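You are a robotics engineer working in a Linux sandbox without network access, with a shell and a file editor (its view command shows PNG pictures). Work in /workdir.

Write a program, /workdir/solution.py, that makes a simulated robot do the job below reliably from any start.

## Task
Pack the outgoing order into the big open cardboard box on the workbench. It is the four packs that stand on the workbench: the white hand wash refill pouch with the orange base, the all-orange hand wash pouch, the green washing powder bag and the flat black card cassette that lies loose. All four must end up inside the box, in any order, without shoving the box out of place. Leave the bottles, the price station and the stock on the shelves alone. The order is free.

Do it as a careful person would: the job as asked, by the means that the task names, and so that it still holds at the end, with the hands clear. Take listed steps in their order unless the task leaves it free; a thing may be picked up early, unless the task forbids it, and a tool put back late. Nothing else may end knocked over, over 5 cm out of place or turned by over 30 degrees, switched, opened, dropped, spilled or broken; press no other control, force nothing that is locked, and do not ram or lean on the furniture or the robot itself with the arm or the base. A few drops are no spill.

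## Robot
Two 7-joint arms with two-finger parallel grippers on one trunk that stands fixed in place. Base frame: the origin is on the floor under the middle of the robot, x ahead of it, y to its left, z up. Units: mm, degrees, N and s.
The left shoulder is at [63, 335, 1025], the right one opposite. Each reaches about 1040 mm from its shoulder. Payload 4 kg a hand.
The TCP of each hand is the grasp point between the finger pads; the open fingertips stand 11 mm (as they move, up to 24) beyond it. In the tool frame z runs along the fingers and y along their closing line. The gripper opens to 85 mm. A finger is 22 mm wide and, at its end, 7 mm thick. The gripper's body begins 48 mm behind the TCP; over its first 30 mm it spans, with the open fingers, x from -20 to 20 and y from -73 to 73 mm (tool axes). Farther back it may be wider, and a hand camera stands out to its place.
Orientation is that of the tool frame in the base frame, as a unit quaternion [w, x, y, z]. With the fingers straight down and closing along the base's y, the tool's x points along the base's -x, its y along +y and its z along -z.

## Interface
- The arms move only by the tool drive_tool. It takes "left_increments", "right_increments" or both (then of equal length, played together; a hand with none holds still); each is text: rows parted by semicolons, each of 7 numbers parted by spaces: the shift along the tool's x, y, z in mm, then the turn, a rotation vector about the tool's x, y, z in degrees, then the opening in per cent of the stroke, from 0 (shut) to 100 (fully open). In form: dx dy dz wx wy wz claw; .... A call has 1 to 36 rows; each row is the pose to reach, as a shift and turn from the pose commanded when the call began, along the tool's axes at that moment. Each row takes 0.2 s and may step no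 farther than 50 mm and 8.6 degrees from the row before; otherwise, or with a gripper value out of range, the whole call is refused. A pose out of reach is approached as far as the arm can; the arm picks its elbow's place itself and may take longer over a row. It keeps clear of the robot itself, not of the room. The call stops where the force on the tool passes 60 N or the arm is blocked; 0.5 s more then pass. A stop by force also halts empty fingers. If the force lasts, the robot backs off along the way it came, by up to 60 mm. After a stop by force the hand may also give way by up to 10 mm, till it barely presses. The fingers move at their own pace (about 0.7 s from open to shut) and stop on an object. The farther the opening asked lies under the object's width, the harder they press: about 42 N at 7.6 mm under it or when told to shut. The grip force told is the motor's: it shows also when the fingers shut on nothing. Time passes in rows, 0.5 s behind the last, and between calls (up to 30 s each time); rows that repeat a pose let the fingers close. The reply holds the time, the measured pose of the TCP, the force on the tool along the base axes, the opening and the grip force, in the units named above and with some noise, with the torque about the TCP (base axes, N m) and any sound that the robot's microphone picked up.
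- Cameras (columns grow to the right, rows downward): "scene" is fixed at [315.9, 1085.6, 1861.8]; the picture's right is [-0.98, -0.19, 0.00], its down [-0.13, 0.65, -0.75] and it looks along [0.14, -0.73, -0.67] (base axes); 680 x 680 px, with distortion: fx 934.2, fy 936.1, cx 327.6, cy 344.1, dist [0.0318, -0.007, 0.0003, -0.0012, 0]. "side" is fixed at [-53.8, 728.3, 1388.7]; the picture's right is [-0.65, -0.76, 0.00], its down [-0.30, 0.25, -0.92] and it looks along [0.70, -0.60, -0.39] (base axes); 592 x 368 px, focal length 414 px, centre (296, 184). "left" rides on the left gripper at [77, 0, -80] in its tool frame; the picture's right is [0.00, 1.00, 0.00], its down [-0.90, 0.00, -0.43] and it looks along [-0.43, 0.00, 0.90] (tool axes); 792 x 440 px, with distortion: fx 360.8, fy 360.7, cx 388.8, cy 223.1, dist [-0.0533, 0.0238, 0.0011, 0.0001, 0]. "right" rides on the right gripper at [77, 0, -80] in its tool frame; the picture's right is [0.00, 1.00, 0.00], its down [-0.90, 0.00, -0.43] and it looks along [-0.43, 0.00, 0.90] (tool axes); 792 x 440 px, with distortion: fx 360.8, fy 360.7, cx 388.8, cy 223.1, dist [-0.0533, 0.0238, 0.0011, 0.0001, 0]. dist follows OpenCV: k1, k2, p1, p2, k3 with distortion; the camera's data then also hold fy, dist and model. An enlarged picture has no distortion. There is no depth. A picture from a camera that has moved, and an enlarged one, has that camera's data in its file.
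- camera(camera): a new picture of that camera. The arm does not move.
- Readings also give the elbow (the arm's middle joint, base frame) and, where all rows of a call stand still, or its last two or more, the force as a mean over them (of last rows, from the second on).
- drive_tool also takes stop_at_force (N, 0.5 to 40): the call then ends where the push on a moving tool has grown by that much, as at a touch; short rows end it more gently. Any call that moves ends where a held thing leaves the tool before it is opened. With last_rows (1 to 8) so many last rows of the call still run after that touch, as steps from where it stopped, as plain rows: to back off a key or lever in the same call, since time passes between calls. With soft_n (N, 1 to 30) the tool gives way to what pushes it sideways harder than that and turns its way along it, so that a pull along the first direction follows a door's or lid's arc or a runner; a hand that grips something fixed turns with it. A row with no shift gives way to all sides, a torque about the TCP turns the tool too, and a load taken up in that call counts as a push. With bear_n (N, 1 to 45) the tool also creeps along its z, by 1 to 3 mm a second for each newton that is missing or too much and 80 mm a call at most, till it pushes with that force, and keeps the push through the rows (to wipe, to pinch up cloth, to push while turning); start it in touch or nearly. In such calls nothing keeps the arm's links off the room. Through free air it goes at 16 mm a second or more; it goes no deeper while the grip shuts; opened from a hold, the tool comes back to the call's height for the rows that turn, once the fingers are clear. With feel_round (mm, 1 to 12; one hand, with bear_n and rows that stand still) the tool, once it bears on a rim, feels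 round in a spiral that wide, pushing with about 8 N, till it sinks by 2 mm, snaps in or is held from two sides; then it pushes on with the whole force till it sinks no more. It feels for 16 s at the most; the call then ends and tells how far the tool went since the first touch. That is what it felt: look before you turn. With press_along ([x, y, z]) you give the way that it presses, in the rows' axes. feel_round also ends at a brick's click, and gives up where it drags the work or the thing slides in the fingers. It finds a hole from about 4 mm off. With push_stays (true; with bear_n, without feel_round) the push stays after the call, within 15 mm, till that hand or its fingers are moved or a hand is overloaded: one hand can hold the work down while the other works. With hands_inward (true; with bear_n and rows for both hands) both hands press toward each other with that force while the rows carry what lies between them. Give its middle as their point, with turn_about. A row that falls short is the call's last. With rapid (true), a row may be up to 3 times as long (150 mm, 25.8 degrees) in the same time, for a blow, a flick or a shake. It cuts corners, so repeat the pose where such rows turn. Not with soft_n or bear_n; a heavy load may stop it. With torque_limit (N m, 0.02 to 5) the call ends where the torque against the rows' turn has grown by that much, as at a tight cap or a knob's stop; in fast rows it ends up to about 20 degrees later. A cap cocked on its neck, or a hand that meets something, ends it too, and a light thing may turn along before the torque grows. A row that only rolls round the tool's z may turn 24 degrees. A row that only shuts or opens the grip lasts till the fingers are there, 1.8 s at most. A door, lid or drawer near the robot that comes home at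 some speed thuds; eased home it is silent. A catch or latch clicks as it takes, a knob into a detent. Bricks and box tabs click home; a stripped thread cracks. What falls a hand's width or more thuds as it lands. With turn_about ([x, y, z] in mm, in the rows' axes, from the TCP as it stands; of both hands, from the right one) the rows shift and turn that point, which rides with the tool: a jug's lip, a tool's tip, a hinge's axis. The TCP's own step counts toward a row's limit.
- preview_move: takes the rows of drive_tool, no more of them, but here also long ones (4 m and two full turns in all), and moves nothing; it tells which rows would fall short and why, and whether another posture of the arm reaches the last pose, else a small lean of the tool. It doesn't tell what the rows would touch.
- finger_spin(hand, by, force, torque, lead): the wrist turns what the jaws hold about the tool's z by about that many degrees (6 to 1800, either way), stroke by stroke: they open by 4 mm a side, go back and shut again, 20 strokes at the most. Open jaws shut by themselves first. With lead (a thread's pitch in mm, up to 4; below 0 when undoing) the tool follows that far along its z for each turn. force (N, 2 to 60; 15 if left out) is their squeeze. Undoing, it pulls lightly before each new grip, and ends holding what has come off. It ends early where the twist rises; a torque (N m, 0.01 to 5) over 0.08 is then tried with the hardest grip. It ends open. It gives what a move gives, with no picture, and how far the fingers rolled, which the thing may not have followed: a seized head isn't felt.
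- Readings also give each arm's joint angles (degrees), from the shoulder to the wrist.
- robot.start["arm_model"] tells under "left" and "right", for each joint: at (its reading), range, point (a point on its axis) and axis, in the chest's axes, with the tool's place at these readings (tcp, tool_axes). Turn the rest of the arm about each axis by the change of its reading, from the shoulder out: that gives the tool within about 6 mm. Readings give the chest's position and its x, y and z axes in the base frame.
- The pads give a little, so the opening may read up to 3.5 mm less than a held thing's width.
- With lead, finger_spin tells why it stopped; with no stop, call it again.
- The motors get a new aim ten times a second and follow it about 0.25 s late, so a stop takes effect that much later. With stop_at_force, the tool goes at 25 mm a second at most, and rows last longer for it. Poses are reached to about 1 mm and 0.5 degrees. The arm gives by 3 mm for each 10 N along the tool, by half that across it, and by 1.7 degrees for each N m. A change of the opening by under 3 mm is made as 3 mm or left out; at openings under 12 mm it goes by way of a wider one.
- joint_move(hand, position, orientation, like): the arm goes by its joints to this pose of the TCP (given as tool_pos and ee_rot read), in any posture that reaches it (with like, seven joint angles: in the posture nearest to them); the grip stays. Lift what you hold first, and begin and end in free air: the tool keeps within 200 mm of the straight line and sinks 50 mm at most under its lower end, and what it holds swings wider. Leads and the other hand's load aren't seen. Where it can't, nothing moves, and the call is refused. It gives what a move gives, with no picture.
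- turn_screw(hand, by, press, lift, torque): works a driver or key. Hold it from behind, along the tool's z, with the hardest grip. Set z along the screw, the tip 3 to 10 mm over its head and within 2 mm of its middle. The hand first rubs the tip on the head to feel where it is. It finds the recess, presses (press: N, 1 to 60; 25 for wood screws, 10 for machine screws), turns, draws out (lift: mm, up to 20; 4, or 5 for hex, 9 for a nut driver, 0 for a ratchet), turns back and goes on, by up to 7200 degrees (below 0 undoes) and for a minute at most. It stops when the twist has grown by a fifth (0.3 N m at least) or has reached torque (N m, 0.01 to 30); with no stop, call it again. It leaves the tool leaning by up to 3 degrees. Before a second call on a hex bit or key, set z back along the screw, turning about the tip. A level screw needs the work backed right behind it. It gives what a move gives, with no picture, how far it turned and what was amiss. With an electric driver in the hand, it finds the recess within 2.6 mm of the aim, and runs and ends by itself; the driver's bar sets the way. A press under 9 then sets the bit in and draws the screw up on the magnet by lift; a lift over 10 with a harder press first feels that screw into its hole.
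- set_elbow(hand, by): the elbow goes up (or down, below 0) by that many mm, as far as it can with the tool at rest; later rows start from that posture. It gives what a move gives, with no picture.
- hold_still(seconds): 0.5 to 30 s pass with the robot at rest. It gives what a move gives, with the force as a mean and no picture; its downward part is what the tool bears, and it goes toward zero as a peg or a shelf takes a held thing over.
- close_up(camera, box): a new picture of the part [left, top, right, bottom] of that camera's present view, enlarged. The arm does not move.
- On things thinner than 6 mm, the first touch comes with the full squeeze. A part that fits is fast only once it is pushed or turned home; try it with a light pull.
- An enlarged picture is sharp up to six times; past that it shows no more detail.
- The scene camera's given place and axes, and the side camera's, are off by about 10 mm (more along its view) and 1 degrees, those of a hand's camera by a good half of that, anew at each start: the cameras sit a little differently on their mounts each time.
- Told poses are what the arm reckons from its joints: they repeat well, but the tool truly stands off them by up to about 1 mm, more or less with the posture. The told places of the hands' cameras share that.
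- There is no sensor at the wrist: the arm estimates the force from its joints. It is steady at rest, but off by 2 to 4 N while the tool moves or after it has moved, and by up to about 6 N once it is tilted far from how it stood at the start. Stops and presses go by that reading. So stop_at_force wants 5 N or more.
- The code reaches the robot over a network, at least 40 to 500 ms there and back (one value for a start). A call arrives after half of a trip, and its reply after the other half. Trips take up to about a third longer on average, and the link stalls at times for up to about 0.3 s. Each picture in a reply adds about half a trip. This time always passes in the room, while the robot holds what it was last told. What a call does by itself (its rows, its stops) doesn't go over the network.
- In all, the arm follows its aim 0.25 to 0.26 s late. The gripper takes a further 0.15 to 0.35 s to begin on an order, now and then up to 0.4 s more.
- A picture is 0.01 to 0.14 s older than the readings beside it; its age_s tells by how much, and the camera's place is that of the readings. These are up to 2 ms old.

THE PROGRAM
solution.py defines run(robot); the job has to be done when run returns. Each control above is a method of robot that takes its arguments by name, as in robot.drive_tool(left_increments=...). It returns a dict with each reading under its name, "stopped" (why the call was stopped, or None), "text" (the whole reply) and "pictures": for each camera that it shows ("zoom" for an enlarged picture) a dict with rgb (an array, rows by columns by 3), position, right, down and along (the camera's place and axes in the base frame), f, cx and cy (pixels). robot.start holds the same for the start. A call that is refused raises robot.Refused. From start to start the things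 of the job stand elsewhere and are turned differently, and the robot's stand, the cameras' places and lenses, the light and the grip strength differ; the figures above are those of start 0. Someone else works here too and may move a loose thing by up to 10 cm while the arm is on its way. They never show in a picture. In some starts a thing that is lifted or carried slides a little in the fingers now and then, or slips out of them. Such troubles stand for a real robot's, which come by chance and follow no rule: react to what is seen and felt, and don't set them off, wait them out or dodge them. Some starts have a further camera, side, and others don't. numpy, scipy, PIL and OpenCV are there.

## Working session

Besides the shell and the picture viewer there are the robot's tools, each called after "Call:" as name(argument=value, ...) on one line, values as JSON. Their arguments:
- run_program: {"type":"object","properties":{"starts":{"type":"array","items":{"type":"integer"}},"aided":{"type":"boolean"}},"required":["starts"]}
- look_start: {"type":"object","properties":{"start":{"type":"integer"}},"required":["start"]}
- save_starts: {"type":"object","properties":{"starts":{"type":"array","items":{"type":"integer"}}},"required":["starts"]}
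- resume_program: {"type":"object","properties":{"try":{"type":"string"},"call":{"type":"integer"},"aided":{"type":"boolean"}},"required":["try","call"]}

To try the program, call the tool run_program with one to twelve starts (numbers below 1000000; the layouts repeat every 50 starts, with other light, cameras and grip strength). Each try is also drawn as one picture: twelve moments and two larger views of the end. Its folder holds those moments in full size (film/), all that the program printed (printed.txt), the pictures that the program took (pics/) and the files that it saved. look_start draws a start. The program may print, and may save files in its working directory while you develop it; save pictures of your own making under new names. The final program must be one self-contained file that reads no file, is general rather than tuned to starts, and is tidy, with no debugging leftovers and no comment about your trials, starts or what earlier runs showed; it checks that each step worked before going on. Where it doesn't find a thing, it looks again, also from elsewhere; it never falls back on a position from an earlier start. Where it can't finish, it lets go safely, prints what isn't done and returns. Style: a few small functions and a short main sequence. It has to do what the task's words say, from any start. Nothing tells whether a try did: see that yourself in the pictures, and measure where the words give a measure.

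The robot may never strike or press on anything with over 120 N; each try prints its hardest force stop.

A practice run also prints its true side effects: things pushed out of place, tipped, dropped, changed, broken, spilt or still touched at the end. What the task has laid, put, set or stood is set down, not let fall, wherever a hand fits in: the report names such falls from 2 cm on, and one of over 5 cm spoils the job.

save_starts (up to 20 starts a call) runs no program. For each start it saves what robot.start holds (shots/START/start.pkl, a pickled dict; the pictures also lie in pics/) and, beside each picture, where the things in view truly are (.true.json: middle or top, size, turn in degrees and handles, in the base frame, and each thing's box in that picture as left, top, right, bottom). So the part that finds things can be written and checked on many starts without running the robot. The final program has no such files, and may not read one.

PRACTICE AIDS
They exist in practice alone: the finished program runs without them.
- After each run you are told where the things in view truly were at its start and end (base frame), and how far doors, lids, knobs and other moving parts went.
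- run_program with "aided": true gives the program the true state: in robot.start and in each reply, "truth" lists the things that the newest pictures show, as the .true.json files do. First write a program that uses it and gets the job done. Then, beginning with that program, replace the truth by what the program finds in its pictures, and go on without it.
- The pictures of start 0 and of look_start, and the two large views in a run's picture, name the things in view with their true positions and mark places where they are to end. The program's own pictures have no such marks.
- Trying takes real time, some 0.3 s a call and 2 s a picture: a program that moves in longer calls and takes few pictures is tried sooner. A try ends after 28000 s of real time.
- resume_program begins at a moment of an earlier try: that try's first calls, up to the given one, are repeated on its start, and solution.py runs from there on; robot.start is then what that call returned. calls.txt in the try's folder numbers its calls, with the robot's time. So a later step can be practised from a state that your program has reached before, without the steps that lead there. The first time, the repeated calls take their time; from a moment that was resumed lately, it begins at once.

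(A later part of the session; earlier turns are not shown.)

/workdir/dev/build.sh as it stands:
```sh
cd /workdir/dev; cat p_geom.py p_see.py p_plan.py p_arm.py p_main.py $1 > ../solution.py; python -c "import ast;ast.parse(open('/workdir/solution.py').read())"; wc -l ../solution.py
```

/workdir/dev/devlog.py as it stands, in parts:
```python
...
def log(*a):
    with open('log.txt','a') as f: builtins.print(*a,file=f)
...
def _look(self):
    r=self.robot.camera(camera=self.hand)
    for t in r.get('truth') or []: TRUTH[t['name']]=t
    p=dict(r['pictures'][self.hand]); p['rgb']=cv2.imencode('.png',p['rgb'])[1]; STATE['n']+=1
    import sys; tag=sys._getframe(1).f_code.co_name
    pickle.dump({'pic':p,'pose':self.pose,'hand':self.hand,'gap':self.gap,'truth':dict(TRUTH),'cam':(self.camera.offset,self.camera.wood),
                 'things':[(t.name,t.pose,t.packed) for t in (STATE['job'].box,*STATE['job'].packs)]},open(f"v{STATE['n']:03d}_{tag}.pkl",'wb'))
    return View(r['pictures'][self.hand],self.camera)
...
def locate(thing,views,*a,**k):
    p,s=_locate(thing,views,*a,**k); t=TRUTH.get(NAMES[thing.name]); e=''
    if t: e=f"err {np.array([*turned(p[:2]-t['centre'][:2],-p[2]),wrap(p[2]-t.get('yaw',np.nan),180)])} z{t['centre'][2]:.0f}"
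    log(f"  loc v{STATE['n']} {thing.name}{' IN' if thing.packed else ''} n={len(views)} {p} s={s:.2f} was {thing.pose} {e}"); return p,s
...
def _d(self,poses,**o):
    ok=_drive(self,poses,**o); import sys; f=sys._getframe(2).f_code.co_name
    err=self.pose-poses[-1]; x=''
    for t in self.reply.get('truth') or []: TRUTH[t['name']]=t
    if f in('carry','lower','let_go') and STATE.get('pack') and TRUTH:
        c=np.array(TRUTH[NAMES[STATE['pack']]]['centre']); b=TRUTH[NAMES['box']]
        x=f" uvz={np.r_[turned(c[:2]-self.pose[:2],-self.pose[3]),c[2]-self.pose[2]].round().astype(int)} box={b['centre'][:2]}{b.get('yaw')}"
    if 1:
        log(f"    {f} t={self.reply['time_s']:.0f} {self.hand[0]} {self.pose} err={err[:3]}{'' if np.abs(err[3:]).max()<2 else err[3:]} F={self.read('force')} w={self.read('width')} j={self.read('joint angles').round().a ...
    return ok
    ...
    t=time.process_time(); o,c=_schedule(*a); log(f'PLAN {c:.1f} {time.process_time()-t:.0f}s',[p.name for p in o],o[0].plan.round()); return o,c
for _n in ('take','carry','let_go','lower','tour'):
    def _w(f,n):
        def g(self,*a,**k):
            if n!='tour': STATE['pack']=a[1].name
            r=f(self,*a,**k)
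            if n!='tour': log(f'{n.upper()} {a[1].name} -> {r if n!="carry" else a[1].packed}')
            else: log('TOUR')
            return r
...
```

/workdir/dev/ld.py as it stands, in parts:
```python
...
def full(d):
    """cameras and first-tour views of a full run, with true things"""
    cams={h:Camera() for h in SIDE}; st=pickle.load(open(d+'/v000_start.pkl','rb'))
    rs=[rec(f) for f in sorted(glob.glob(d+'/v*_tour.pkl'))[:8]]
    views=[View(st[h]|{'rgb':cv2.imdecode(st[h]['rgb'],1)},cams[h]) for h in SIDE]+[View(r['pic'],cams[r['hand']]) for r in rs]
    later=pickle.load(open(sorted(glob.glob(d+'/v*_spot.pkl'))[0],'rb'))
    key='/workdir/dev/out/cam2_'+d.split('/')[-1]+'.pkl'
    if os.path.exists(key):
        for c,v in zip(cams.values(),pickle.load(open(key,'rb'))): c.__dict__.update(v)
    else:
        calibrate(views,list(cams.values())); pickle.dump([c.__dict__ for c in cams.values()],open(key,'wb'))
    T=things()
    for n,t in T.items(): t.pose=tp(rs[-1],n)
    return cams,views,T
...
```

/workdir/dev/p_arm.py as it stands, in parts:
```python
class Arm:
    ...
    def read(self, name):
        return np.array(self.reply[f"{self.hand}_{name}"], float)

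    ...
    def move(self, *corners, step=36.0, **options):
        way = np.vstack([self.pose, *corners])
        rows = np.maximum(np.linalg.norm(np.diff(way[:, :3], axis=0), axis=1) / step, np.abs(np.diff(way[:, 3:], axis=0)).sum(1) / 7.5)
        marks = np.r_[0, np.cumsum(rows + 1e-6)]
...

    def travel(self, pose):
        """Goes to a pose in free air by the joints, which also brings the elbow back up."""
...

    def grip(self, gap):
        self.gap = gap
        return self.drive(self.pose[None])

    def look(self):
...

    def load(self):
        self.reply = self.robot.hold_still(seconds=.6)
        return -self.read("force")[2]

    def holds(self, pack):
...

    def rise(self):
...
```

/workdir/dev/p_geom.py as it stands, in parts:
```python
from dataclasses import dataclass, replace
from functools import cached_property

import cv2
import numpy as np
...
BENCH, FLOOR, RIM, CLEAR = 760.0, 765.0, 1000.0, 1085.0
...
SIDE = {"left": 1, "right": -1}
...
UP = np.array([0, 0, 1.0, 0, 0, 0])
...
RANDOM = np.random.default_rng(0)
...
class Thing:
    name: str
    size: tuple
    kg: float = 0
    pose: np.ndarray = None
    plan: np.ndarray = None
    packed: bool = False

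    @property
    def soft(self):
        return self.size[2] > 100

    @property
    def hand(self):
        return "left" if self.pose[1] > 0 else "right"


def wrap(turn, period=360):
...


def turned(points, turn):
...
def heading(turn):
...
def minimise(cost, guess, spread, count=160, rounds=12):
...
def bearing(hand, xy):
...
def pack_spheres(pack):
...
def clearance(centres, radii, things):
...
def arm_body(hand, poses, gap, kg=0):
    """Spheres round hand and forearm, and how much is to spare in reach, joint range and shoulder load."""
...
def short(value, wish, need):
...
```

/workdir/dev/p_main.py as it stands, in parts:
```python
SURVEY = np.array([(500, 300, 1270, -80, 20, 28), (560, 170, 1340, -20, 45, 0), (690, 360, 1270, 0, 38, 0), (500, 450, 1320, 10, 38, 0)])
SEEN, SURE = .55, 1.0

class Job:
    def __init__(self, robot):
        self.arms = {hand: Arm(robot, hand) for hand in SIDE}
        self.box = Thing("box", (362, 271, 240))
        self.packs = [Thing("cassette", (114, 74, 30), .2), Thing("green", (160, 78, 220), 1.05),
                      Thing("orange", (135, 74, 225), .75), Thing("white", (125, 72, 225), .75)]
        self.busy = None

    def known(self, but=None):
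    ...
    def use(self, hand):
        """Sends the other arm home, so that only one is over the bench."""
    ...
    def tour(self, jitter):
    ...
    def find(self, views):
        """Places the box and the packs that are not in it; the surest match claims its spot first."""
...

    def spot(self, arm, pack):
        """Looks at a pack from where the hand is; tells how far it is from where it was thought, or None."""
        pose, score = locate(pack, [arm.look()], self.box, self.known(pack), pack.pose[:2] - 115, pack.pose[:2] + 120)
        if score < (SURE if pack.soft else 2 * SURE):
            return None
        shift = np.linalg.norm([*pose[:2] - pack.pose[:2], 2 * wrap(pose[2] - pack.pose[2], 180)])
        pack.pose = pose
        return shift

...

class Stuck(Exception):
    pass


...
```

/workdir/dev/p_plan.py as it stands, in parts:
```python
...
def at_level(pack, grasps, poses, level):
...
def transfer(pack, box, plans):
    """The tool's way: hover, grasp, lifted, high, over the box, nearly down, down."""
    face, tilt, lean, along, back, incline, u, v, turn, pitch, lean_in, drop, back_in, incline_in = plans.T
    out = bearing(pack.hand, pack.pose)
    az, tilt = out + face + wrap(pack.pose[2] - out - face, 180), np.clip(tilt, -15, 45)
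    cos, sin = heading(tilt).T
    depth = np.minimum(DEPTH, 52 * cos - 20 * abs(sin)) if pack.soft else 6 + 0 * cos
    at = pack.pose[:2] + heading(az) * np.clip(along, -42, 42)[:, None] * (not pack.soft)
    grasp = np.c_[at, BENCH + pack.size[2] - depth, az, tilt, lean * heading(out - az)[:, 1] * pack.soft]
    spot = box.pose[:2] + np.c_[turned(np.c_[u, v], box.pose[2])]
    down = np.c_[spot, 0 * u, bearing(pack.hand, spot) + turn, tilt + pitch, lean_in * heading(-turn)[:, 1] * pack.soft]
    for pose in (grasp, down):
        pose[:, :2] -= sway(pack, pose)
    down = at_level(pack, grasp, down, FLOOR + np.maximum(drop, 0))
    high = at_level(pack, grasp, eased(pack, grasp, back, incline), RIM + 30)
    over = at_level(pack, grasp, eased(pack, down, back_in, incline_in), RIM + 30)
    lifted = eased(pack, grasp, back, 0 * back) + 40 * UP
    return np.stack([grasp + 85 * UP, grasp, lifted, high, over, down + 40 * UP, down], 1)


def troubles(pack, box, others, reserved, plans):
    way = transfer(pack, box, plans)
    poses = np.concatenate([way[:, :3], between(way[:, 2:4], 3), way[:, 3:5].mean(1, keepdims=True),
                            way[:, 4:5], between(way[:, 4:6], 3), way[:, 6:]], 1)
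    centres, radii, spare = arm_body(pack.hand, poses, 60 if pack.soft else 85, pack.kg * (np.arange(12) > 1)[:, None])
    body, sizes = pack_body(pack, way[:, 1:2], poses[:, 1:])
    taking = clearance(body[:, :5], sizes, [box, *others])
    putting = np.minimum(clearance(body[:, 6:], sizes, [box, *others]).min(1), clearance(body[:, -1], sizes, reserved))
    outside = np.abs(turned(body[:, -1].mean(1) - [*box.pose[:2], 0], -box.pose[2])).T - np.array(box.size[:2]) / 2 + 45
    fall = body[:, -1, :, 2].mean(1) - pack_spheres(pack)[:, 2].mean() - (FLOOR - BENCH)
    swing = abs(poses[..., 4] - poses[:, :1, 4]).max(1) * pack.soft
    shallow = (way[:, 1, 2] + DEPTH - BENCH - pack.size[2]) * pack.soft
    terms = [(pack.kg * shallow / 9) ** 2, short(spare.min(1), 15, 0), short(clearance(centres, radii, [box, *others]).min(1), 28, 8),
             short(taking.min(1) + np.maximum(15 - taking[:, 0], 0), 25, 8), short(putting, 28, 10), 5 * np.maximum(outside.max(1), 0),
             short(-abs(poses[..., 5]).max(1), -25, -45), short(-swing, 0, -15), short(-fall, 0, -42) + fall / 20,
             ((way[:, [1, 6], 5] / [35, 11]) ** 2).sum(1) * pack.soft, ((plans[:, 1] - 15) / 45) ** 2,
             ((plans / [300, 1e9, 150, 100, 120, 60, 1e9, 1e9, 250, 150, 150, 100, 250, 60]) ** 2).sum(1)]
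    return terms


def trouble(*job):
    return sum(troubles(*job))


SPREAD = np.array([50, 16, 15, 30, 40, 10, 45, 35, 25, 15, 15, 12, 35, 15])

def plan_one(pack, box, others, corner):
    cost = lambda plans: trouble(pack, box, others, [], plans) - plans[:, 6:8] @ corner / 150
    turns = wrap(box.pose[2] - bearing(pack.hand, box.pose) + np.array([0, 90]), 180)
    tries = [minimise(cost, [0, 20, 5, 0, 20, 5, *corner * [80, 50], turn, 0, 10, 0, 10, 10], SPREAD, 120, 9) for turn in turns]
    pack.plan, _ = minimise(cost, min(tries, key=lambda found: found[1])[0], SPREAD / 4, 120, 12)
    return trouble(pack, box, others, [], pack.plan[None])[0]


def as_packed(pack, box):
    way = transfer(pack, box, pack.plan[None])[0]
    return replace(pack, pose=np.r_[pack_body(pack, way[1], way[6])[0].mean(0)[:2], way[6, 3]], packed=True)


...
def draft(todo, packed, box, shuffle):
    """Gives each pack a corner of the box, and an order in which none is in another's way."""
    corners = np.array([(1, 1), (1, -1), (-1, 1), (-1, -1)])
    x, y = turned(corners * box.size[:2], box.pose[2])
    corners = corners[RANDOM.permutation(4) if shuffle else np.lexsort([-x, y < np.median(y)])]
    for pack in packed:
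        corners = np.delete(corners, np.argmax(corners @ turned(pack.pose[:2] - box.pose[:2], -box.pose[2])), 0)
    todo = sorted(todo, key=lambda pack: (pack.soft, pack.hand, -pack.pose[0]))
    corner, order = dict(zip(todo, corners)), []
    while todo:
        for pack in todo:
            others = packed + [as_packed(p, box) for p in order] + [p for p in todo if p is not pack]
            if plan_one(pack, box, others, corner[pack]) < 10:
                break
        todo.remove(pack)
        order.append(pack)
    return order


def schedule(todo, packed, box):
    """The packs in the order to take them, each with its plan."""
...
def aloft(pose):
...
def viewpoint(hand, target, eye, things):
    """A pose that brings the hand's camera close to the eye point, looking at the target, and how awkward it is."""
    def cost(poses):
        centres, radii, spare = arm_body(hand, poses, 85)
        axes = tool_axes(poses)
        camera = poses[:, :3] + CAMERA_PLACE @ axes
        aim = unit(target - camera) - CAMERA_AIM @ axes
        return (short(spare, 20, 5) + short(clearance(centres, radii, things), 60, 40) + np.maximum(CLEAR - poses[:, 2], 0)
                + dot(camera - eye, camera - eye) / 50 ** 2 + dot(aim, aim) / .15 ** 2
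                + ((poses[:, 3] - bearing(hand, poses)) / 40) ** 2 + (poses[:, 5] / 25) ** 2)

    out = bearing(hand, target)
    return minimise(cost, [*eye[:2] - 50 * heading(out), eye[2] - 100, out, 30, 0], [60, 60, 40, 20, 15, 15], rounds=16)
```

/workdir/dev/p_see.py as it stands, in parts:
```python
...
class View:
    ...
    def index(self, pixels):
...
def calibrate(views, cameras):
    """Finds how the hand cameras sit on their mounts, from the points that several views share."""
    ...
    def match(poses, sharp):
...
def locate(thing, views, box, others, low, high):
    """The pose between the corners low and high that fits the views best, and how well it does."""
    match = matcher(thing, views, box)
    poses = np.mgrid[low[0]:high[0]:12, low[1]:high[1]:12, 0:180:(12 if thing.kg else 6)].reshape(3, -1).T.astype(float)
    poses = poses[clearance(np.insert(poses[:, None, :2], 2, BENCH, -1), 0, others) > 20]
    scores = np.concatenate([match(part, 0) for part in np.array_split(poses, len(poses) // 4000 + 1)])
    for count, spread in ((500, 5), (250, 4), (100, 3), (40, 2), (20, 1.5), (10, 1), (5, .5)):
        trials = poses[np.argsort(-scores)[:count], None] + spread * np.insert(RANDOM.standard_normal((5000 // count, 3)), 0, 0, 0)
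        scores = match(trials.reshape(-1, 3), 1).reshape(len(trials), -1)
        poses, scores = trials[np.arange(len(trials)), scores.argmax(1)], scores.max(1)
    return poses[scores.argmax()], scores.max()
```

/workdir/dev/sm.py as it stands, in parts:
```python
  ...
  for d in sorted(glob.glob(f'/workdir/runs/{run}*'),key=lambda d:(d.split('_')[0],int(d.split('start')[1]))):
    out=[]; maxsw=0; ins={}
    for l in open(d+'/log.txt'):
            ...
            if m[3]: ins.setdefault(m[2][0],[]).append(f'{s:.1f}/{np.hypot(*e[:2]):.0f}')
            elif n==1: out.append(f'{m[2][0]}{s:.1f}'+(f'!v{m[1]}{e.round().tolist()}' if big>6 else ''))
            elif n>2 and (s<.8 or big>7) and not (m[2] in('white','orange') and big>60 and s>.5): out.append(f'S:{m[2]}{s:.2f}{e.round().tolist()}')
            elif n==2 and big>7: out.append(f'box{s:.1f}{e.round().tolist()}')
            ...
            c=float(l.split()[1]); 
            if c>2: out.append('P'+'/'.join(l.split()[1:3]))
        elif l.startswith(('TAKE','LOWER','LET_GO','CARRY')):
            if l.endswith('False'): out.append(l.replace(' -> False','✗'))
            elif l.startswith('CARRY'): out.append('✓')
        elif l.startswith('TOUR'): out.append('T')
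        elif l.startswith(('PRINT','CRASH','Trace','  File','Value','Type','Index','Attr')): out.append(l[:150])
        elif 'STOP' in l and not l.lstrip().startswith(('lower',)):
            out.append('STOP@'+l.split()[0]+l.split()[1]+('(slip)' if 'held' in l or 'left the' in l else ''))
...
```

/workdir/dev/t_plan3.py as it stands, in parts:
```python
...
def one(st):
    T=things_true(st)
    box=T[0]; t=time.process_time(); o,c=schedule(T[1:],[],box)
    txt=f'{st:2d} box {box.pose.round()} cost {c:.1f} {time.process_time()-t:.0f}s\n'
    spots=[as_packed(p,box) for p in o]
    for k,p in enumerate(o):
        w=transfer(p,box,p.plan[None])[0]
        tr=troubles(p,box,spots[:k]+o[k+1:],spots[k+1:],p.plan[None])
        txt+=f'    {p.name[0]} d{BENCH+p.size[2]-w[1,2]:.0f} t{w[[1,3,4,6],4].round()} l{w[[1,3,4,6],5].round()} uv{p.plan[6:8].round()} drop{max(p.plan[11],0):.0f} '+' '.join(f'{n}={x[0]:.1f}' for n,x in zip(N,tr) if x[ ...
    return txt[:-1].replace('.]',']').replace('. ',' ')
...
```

```bash
cd /workdir/dev; mkdir -p bak; cp p_*.py devlog.py bak/; python - <<'E'
s=open('p_geom.py').read()
s=s.replace('''    @property
    def hand(self):''','''    @property
    def gap(self):
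        return 55 if self.soft else 85

    @property
    def hand(self):''')
open('p_geom.py','w').write(s)

s=open('p_plan.py').read()
s=s.replace('''"""The tool's way: hover, grasp, lifted, high, over the box, nearly down, down."""''','''"""The tool's way: hover, grasp, lifted, high, over the box, nearly down, as low as the hand fits, the floor."""''')
s=s.replace('''    down = at_level(pack, grasp, down, FLOOR + np.maximum(drop, 0))
''','''    floor = at_level(pack, grasp, down, FLOOR)
    down = floor + np.maximum(drop, 0)[:, None] * UP
''').replace("down + 40 * UP, down], 1)","down + 40 * UP, down, floor], 1)")
s=s.replace("def troubles(","def trouble(").replace('''    return terms


def trouble(*job):
    return sum(troubles(*job))
''','''    return sum(terms)
''').replace("way[:, 6:]], 1)","way[:, 6:7]], 1)").replace("60 if pack.soft else 85, pack.kg","pack.gap, pack.kg")
s=s.replace("""    fall = body[:, -1, :, 2].mean(1) - pack_spheres(pack)[:, 2].mean() - (FLOOR - BENCH)
""","""    fall = body[:, -1, :, 2].mean(1) - pack_spheres(pack)[:, 2].mean() - (FLOOR - BENCH)
""")
s=s.replace("short(spare.min(1), 15, 0), short(clear","3 * short(spare.min(1) + 6, 21, 0) + 3 * np.maximum(-spare.min(1), 0), short(clear") if 0 else s
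s=s.replace("short(spare.min(1), 15, 0),","short(spare.min(1), 15, 0), 4 * np.maximum(-spare.min(1), 0),")
old=s[s.index("def plan_one"):s.index("def as_packed")]
s=s.replace(old,'''def plan_one(pack, box, others, corner):
    cost = lambda plans: trouble(pack, box, others, [], plans) - plans[:, 6:8] @ corner / 150
    turns = wrap(box.pose[2] - bearing(pack.hand, box.pose) + np.array([0, 90]), 180)
    guesses = [[0, 20, 5, 0, 20, 5, *corner * [80, 50], turn, 0, 0, 0, 10, 10] for turn in turns]
    if not pack.soft:
        guesses.append([0, -10, 0, 42, 0, 0, 0, 0, 0, 65, 0, 0, 10, 5])
    tries = [minimise(cost, guess, SPREAD, 120, 9) for guess in guesses]
    pack.plan, _ = minimise(cost, min(tries, key=lambda found: found[1])[0], SPREAD / 4, 120, 12)
    return trouble(pack, box, others, [], pack.plan[None])[0]


''')
s=s.replace('''    for pack in packed:
        corners = np.delete(corners, np.argmax(corners @ turned(pack.pose[:2] - box.pose[:2], -box.pose[2])), 0)
''','''    for pack in packed[:4 - len(todo)]:
        corners = np.delete(corners, np.argmax(corners @ turned(pack.pose[:2] - box.pose[:2], -box.pose[2])), 0)
''').replace("        for pack in todo:\n            others","        for pack in todo + todo[:1]:\n            others")
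open('p_plan.py','w').write(s)

s=open('p_arm.py').read()
s=s.replace('''    def grip(self, gap):''','''    def settle(self, pose, force):
        """Goes down to a pose unless something is in the way; a stop that leaves the load as it was is tried again."""
        load = self.load()
        for _ in range(6):
            height = self.pose[2]
            if self.move(pose, step=8, stop_at_force=force):
                return True
            if load - self.load() > force - 2 or height - self.pose[2] < 4 or self.read("width") < .6:
                break
        return False

    def grip(self, gap):''').replace('''    def load(self):
        self.reply = self.robot.hold_still(seconds=.6)
''','''    def load(self, seconds=0):
        if seconds:
            self.reply = self.robot.hold_still(seconds=seconds)
''')
open('p_arm.py','w').write(s)

s=open('p_see.py').read()
s=s.replace('''    scores = np.concatenate([match(part, 0)''','''    if not len(poses):
        return None, 0
    scores = np.concatenate([match(part, 0)''')
open('p_see.py','w').write(s)

s=open('p_main.py').read()
s=s.replace("SEEN, SURE = .55, 1.0","SEEN, SURE = .38, .75")
s=s.replace("        self.busy = None\n","        self.busy, self.blocked = None, []\n")
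a,b=s.index("    def spot("),s.index("class Stuck")
s=s[:a]+'''    def spot(self, pack, views):
        """Finds a pack near where it was thought to be; tells how far off that was, or None."""
        pose, score = locate(pack, views, self.box, self.known(pack), pack.pose[:2] - 115, pack.pose[:2] + 120)
        if score < (SURE if pack.soft else 2 * SURE):
            return None
        shift = np.linalg.norm([*pose[:2] - pack.pose[:2], 2 * wrap(pose[2] - pack.pose[2], 180)])
        pack.pose = pose
        return shift

    def look_round(self, arm, target, aside, above):
        """Two views of a point, from above and from either side."""
        views = []
        for side in (1, -1):
            arm.travel(viewpoint(arm.hand, target, target + np.r_[side * aside, above], self.known()))
            views.append(arm.look())
        return views

    def inspect(self, arm, pack):
        top = np.r_[pack.pose[:2], BENCH + pack.size[2] - 30]
        for aside, above in ((110, 240), (170, 360)) if pack.soft else ((50, 450), (120, 450)):
            shift = self.spot(pack, self.look_round(arm, top, aside * heading(pack.pose[2] + 90), above))
            if shift is not None:
                return shift
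        pack.pose = None
        return np.inf

    def take(self, arm, pack):
        if self.inspect(arm, pack) > 20:
            return False
        hover, grasp, _, high = self.way(pack)[:4]
        arm.travel(aloft(high))
        arm.gap = pack.gap
        if not arm.move(high, hover, step=6, stop_at_force=12):
            return False
        if pack.soft:
            self.spot(replace(pack), [arm.look()]) if 0 else locate(pack, [arm.look()], self.box, self.known(pack), pack.pose[:2] - 115, pack.pose[:2] + 120)
        if not pack.soft:
            for height in (85, 26):
                arm.move(self.way(pack)[1] + height * UP, step=12, stop_at_force=10)
                shift = self.spot(pack, [arm.look()])
                if shift is None or shift > 12:
                    return False
            grasp = self.way(pack)[1]
            arm.move(grasp + 24 * UP)
        arm.move(grasp, step=6, stop_at_force=9)
        if arm.pose[2] > grasp[2] + 4:
            return False
        arm.grip(0)
        return arm.holds(pack)

    def way(self, pack):
        return transfer(pack, self.box, pack.plan[None])[0]

    def lower(self, arm, near, floor):
        """Goes down until something bears the pack; tells the load that the hand felt while it hung."""
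        hanging = arm.load()
        if arm.settle(near, 9):
            hanging = (hanging + arm.load()) / 2
            arm.settle(floor - 8 * UP, 6)
        return hanging

    def let_go(self, arm, pack, hanging):
        """Opens and draws the fingers off. Film may cling to a pad: rocking, pushing past it and pinching anew strip it off."""
        here = arm.pose
        arm.grip(pack.gap)
        for attempt in range(20):
            if not pack.soft or all(arm.move(here + rise * UP, step=8) and arm.load(.6) < hanging - 3 for rise in range(15, 90, 15)):
                return
            rocks = arm.pose + RANDOM.uniform(-1, 1, (30, 6)) * [0, 0, 0, 10, 15, 0]
            centres, radii, spare = arm_body(arm.hand, rocks, pack.gap)
            arm.move(*rocks[(spare > 0) & (clearance(centres, radii, self.known(pack)) > 5)][:attempt % 4], here, step=8, stop_at_force=20)
            arm.move(here - 16 * UP, step=6, stop_at_force=15)
            arm.move(here, step=6)
            arm.grip(0 if attempt % 2 else 75)
            arm.grip(pack.gap)
        raise Stuck(f"the {pack.name} pack clings to a finger")

    def carry(self, arm, pack):
        """Sets the pack down in the box, or back on the bench if the way is blocked."""
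        _, grasp, lifted, high, over, near, down, floor = self.way(pack)
        passed = list(takewhile(lambda pose: arm.move(pose, step=28) and arm.holds(pack), (lifted, high, over)))
        if len(passed) == 3:
            hanging = self.lower(arm, near, floor)
            if arm.pose[2] < down[2] + (45 if pack.soft else 25):
                self.let_go(arm, pack, hanging)
                arm.move(*[pose for pose in (near, over) if pose[2] > arm.pose[2]])
                pack.pose, pack.packed = as_packed(pack, self.box).pose, True
                return
            self.blocked.append(replace(as_packed(pack, self.box), size=(70, 60, 200)))
        if arm.holds(pack) and all(arm.move(pose, step=28) or arm.holds(pack) for pose in passed[:0:-1]):
            self.let_go(arm, pack, self.lower(arm, lifted, grasp))
        else:
            pack.pose = None

    def review(self, arm):
        """Looks into the box from two sides, to learn where it and the packs in it stand now."""
        views = self.look_round(arm, np.r_[self.box.pose[:2], RIM - 60], np.array([0, 70 * SIDE[arm.hand]]), 420)
        for thing in self.known():
            if thing.packed or thing is self.box:
                others = [pack for pack in self.known(thing) if pack.packed and thing.packed]
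                pose, score = locate(thing, views, self.box, others, thing.pose[:2] - 60, thing.pose[:2] + 65)
                if score > SURE:
                    thing.pose = pose

    def work(self, start):
        views = [View(start["pictures"][hand], arm.camera) for hand, arm in self.arms.items()] + self.tour(0)
        calibrate(views, [arm.camera for arm in self.arms.values()])
        self.find(views)
        searches = 0
        for _ in range(24):
            if len(self.known()) < 5 and searches < 4:
                searches += 1
                self.find(self.tour(1))
            packed = [pack for pack in self.packs if pack.packed]
            todo = [pack for pack in self.known() if pack.kg and not pack.packed]
            if not todo:
                if len(packed) == 4 or searches == 4:
                    return
                continue
            order, _ = schedule(todo, packed + self.blocked, self.box)
            self.packs = order + [pack for pack in self.packs if pack not in todo]
            pack = order[0]
            arm = self.use(pack.hand)
            if self.take(arm, pack):
                searches = 0
                self.carry(arm, pack)
            arm.grip(pack.gap)
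            arm.rise()
            arm.grip(85)
            if pack.packed:
                self.review(arm)


'''+s[b:]
s=s.replace('''            self.spot(replace(pack), [arm.look()]) if 0 else locate(''','''            locate(''')
open('p_main.py','w').write(s)
s=open('p_plan.py').read()
s=s.replace(''', looking at the target, and how awkward it is."""''',''', looking at the target."""''').replace("rounds=16)","rounds=16)[0]")
open('p_plan.py','w').write(s)
s=open('p_geom.py').read()
s=s.replace("from functools import cached_property\n","from functools import cached_property\nfrom itertools import takewhile\n")
open('p_geom.py','w').write(s)
s=open('devlog.py').read()
s=s.replace("import sys; f=sys._getframe(2).f_code.co_name","""import sys; fr=sys._getframe(1)
    while fr.f_code.co_name in('move','grip','settle','<lambda>','<genexpr>','drive'): fr=fr.f_back
    f=fr.f_code.co_name""")
s=s.replace("import sys; tag=sys._getframe(1).f_code.co_name","import sys; tag=sys._getframe(1).f_code.co_name\n    if tag=='look_round': tag=sys._getframe(2).f_code.co_name")
s=s.replace("for _n in ('take','carry','let_go','lower','tour'):","for _n in ('take','carry','let_go','tour'):")
s=s.replace("    if t: e=","    if t and p is not None: e=")
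s=s.replace("""            if n!='tour': log(f'{n.upper()}""","""            if n=='take' and r: log('WAY',*[w.round().astype(int) for w in self.way(a[1])[[1,4,6,7]]],'gf',a[0].read('gripper_force'))
            if n!='tour': log(f'{n.upper()}""")
open('devlog.py','w').write(s)
s=open('ld.py').read()
s=s.replace("    later=pickle.load(open(sorted(glob.glob(d+'/v*_spot.pkl'))[0],'rb'))\n","")
open('ld.py','w').write(s)
s=open('sm.py').read()
s=s.replace("elif n==1: out.append(f'{m[2][0]}{s:.1f}'","elif n<3 and m[2]!='box': out.append(f'{m[2][0].upper() if n==2 else m[2][0]}{s:.1f}'").replace("(s<.8 or big>7) and not (m[2] in('white','orange') and big>60 and s>.5)","(s<.6 or big>9) and not (m[2] in('white','orange') and big>60 and s>.5)")
s=s.replace("if c>2: out.append('P'","if c>4: out.append('P'")
s=s.replace("        elif l.startswith('TOUR')","""        elif l.lstrip().startswith('let_go'): nlg+=1
        elif l.startswith('TOUR')""").replace("out=[]; maxsw=0","nlg=0; out=[]; maxsw=0").replace("elif l.startswith('CARRY'): out.append('✓')","elif l.startswith('CARRY'): out.append('✓')\n            elif l.startswith('LET_GO'):\n                if nlg>6: out.append(f'SNAG{nlg}')\n                nlg=0")
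open('sm.py','w').write(s)
E
sh build.sh devlog.py; export OMP_NUM_THREADS=1; sed -i 's/tr=troubles(p,box,spots\[:k\]+o\[k+1:\],spots\[k+1:\],p.plan\[None\])/tr=TR(p,box,spots[:k]+o[k+1:],spots[k+1:],p.plan[None])/; s/^N=.*/N="shallow spare spare2 hand taking putting outside lean swing fall lean2 tilt reg".split()\nS=open("p_plan.py").read(); exec(S[S.index("def trouble"):S.index("SPREAD =")].replace("def trouble","def TR").replace("sum(terms)","terms"))/' t_plan3.py; time python t_plan3.py 38 24
```

```text
851 ../solution.py
38 box [917  77  75] cost 29.7 54s
    c d6 t[-15  -2  41  39] l[ 0  5 -0  0] uv[ 20 -27] drop5 spare=1.0 hand=4.1 fall=3.1 reg=0.6
    w d30 t[36 38 47 41] l[-1 -3  0 -0] uv[-88  67] drop29 shallow=2.0 spare=0.6 hand=0.6 putting=2.6 fall=1.9
    g d47 t[5 4 3 3] l[18 24 38 37] uv[43 82] drop23 spare=1.0 hand=14.2 putting=0.9 fall=1.4 lean2=11.4
    o d23 t[45 45 57 54] l[3 3 0 0] uv[-125   -5] drop41 shallow=4.1 spare=1.0 hand=0.9 putting=2.5 swing=0.6 fall=3.0
24 box [ 912   29 -157] cost 8.2 38s
    c d6 t[24 25 41 31] l[-0  1 -2  0] uv[  9 -26] drop4 spare=0.7 hand=0.7
    g d35 t[30 35 42 40] l[ 4 10  2  3] uv[ 96 -70] drop38 shallow=1.9 spare=0.6 hand=1.0 putting=0.9 swing=0.6 fall=2.7
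    w d30 t[36 32 47 39] l[-1 -4 -8 -7] uv[106  90] drop34 shallow=2.0 hand=0.9 putting=2.3 swing=0.5 fall=2.4
    o d32 t[33 19 47 40] l[-1 -3  2  0] uv[104  14] drop30 shallow=1.5 putting=2.0 swing=0.9 fall=2.0
real	0m56.514s
user	1m26.706s
sys	0m6.384s
```

```bash
cd /workdir/dev && ls && wc -l p_*.py devlog.py && cat p_geom.py
```

```text
bak
build.sh
common.py
cy.py
cy2.py
devhooks.py
devlog.py
e1.py
e2.py
e3.py
e4.py
e5.py
e6.py
e7.py
e8.py
hold.py
ld.py
lib0.py
mont.py
old_arm.py
old_geom.py
old_plan.py
out
p_arm.py
p_geom.py
p_main.py
p_plan.py
p_see.py
sh.sh
sheet.py
sm.py
summ.sh
t_cal.py
t_col.py
t_col2.py
t_cross.py
t_dbg.py
t_ik.py
t_marg.py
t_near.py
t_plan.py
t_plan2.py
t_plan3.py
t_rim.py
t_see.py
t_snag.py
t_wall.py
v1.py
v2.py
v3.py
x1.py
x2.py
x3.py
x4.py
x5.py
x6.py
xlib.py
   77 p_arm.py
  193 p_geom.py
  196 p_main.py
  143 p_plan.py
  170 p_see.py
   72 devlog.py
  851 total
from dataclasses import dataclass, replace
from functools import cached_property
from itertools import takewhile

import cv2
import numpy as np
from scipy.optimize import least_squares
from scipy.spatial.transform import Rotation

BENCH, FLOOR, RIM, CLEAR = 760.0, 765.0, 1000.0, 1085.0
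DEPTH = 47
SIDE = {"left": 1, "right": -1}
UPPER_ARM, FOREARM, WRIST = 420.8, 314.4, 309.5
FLIP = Rotation.from_euler("x", 180, degrees=True)
UP = np.array([0, 0, 1.0, 0, 0, 0])
CAMERA_PLACE, CAMERA_AIM = np.array([77, 0, -80]), np.array([-.34, 0, .94])
COLOURS = ("white", "green", "orange", "black", "card")
RANDOM = np.random.default_rng(0)


@dataclass(eq=False)
class Thing:
    name: str
    size: tuple
    kg: float = 0
    pose: np.ndarray = None
    plan: np.ndarray = None
    packed: bool = False

    @property
    def soft(self):
        return self.size[2] > 100

    @property
    def gap(self):
        return 55 if self.soft else 85

    @property
    def hand(self):
        return "left" if self.pose[1] > 0 else "right"


def wrap(turn, period=360):
    return (turn + period / 2) % period - period / 2


def turned(points, turn):
    c, s = np.cos(np.radians(turn)), np.sin(np.radians(turn))
    x, y = points[..., 0], points[..., 1]
    return c * x - s * y, s * x + c * y


def heading(turn):
    return np.stack([np.cos(np.radians(turn)), np.sin(np.radians(turn))], -1)


def placed(points, poses):
    x, y = turned(points, poses[..., 2:])
    return np.stack(np.broadcast_arrays(x + poses[..., :1], y + poses[..., 1:2], points[..., 2]), -1)


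def dot(a, b):
    return np.einsum("...i,...i", a, b)


def length(v):
    return np.sqrt(dot(v, v) + 1e-9)


def unit(v):
    return v / length(v)[..., None]


def minimise(cost, guess, spread, count=160, rounds=12):
    mean, spread = np.array(guess, float), np.array(spread, float)
    best, least = mean, np.inf
    for _ in range(rounds):
        trials = np.vstack([best, mean + spread * RANDOM.standard_normal((count, len(mean)))])
        costs = cost(trials)
        elite = trials[np.argsort(costs)[:count // 8]]
        best, least = elite[0], costs.min()
        mean, spread = elite.mean(0), .35 * spread + .7 * elite.std(0)
    return best, least


def attitude(poses):
    return Rotation.from_euler("ZXY", poses[..., [3, 5, 4]] * [1, 1, -1], degrees=True) * FLIP


def tool_axes(poses):
    (ca, ct, cl), (sa, st, sl) = (np.moveaxis(f(np.radians(poses[..., 3:])), -1, 0) for f in (np.cos, np.sin))
    x = np.stack([ca * ct + sa * sl * st, sa * ct - ca * sl * st, cl * st], -1)
    y = np.stack([sa * cl, -ca * cl, -sl], -1)
    return np.stack([x, y, np.cross(x, y)], -2)


def shoulder(hand):
    return np.array([63, 334.5 * SIDE[hand], 1025])


def bearing(hand, xy):
    d = xy[..., :2] - shoulder(hand)[:2]
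    return np.degrees(np.arctan2(d[..., 1], d[..., 0]))


def hand_spheres(gap):
    tip = 24 - 13 * (gap / 85) ** 3
    finger = [(7, gap / 2 + 4, tip - 4, 5), (-7, gap / 2 + 4, tip - 4, 5), (0, gap / 2 + 3, tip - 24, 11),
              (0, gap / 2 + 14, tip - 52, 17), (0, 29 + .32 * gap, tip - 71, 18), (0, 44 + .14 * gap, tip - 90, 20),
              (58, 27, -158, 28)]
    body = [(0, 0, -70, 22), (0, 0, -130, 45), (0, 0, -185, 40), (0, 0, -235, 40), (0, 0, -295, 48),
            (-43, 0, -102, 24), (81, 0, -102, 26)]
    return np.array(finger + [(x, -y, z, r) for x, y, z, r in finger] + body)


def pack_spheres(pack):
    w, t, h = pack.size
    if not pack.soft:
        return np.array([(x * (w / 2 - 12), y * (t / 2 - 12), BENCH + h / 2, h / 2) for x in (-1, 0, 1) for y in (-1, 1)])
    return np.array([(x * (w / 2 - 48), 0, BENCH + z, t / 2) for x in (-1, 1) for z in (t / 2, 85)]
                    + [(x * (w / 2 - 20), 0, BENCH + 12, 12) for x in (-1, 1)]
                    + [(x * (w / 2 - 10), 0, BENCH + h - z, 12) for x in (-1, 1) for z in (10, 65, 130)])


def solids(thing):
    x, y, yaw = thing.pose
    w, t, h = thing.size
    if thing.name == "box":
        return [(x, y, yaw, w / 2 + 8, t / 2 + 8, RIM, 8), (x, y, yaw, w / 2 + 21, t / 2 + 21, RIM - 70, 21)]
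    if thing.soft:
        return [(x, y, yaw, w / 2 - 22, t / 2 - 11, BENCH + .6 * h, 999), (x, y, yaw, w / 2 - 8, 3, FLOOR + h, 999)]
    return [(x, y, yaw, w / 2 - 6, t / 2 - 6, FLOOR + h, 999)]


def clearance(centres, radii, things):
    least = np.full(centres.shape[:-1], 999.0)
    for x, y, yaw, half_x, half_y, top, wall in (block for thing in things for block in solids(thing)):
        u, v = turned(centres - [x, y, 0], -yaw)
        u, v, above = abs(u) - half_x, abs(v) - half_y, centres[..., 2] - top
        beside = np.where((u > 0) & (v > 0), np.sqrt(u * u + v * v), np.maximum(u, v))
        beside = np.maximum(beside, -beside - wall)
        corner = np.sqrt(beside * beside + above * above)
        least = np.minimum(least, np.where((beside > 0) & (above > 0), corner, np.maximum(beside, above)))
    return (least - radii).min(-1)


def angle(sine, cosine):
    return np.degrees(np.arctan2(sine, cosine))


def posture(hand, poses):
    """The joint angles with the elbow up, and where elbow and wrist then are, from the shoulder."""
    axes = tool_axes(poses)
    x, z = axes[..., 0, :], axes[..., 2, :]
    wrist = poses[..., :3] - WRIST * z - shoulder(hand)
    span, out = length(wrist), unit(wrist)
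    across = unit(np.cross([0, 0, 1], out))
    along = np.minimum((UPPER_ARM ** 2 - FOREARM ** 2 + span ** 2) / (2 * span), UPPER_ARM)[..., None]
    elbow = out * along + np.cross(out, across) * np.sqrt(UPPER_ARM ** 2 - along ** 2)
    fore = unit(wrist - elbow)
    joints = [-SIDE[hand] * angle(out[..., 1], out[..., 0]), angle(dot(elbow, np.cross(across, [0, 0, 1])), elbow[..., 2]), 0 * span,
              angle(length(np.cross(elbow, fore)), dot(elbow, fore)), SIDE[hand] * angle(dot(z, across), dot(z, np.cross(across, fore))),
              angle(length(np.cross(fore, z)), dot(fore, z)), SIDE[hand] * angle(dot(np.cross(fore, x), z), dot(fore, x))]
    return np.array(joints), elbow, wrist


def arm_body(hand, poses, gap, kg=0):
    """Spheres round hand and forearm, and how much is to spare in reach, joint range and shoulder load."""
    (_, pitch, _, _, twist, bend, roll), elbow, wrist = posture(hand, poses)
    moment = length((1.98 * elbow + 1.94 * wrist + (1.05 + kg) * (poses[..., :3] - shoulder(hand)))[..., :2]) * 9.81e-3
    spare = np.min([731 - length(wrist), length(wrist) - 300, 2 * (pitch + 5), 2 * (115 - bend), 2 * (bend - 8), 125 - abs(twist),
                    160 - abs(roll), 10 * (33.7 - moment)], 0)
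    spheres = hand_spheres(gap)
    forearm = (shoulder(hand) + wrist)[..., None, :] - unit(wrist - elbow)[..., None, :] * [[70], [150]]
    centres = np.concatenate([poses[..., None, :3] + spheres[:, :3] @ tool_axes(poses), forearm], -2)
    return centres, np.append(spheres[:, 3], [45, 45]), spare


def sway(pack, poses):
    """Where a pouch hangs, from the tool point: its top bends round the fingertips as the hand leans."""
    return heading(poses[..., 3] + 90) * poses[..., 5:] * .57 * pack.soft


def pack_body(pack, grasps, poses):
    spheres = pack_spheres(pack)
    keep = [1, 1, 1, 1, 0, 0] if pack.soft else 1
    start, end = (p[..., :3] + np.insert(sway(pack, p), 2, 0, -1) for p in (grasps, poses))
    held = (placed(spheres, pack.pose) - start[..., None, :]) @ tool_axes(grasps * keep).swapaxes(-1, -2)
    return end[..., None, :] + held @ tool_axes(poses * keep), spheres[:, 3]


def short(value, wish, need):
    return (np.clip(wish - value, 0, wish - need) / (wish - need)) ** 2 + np.maximum(need - value, 0)
```

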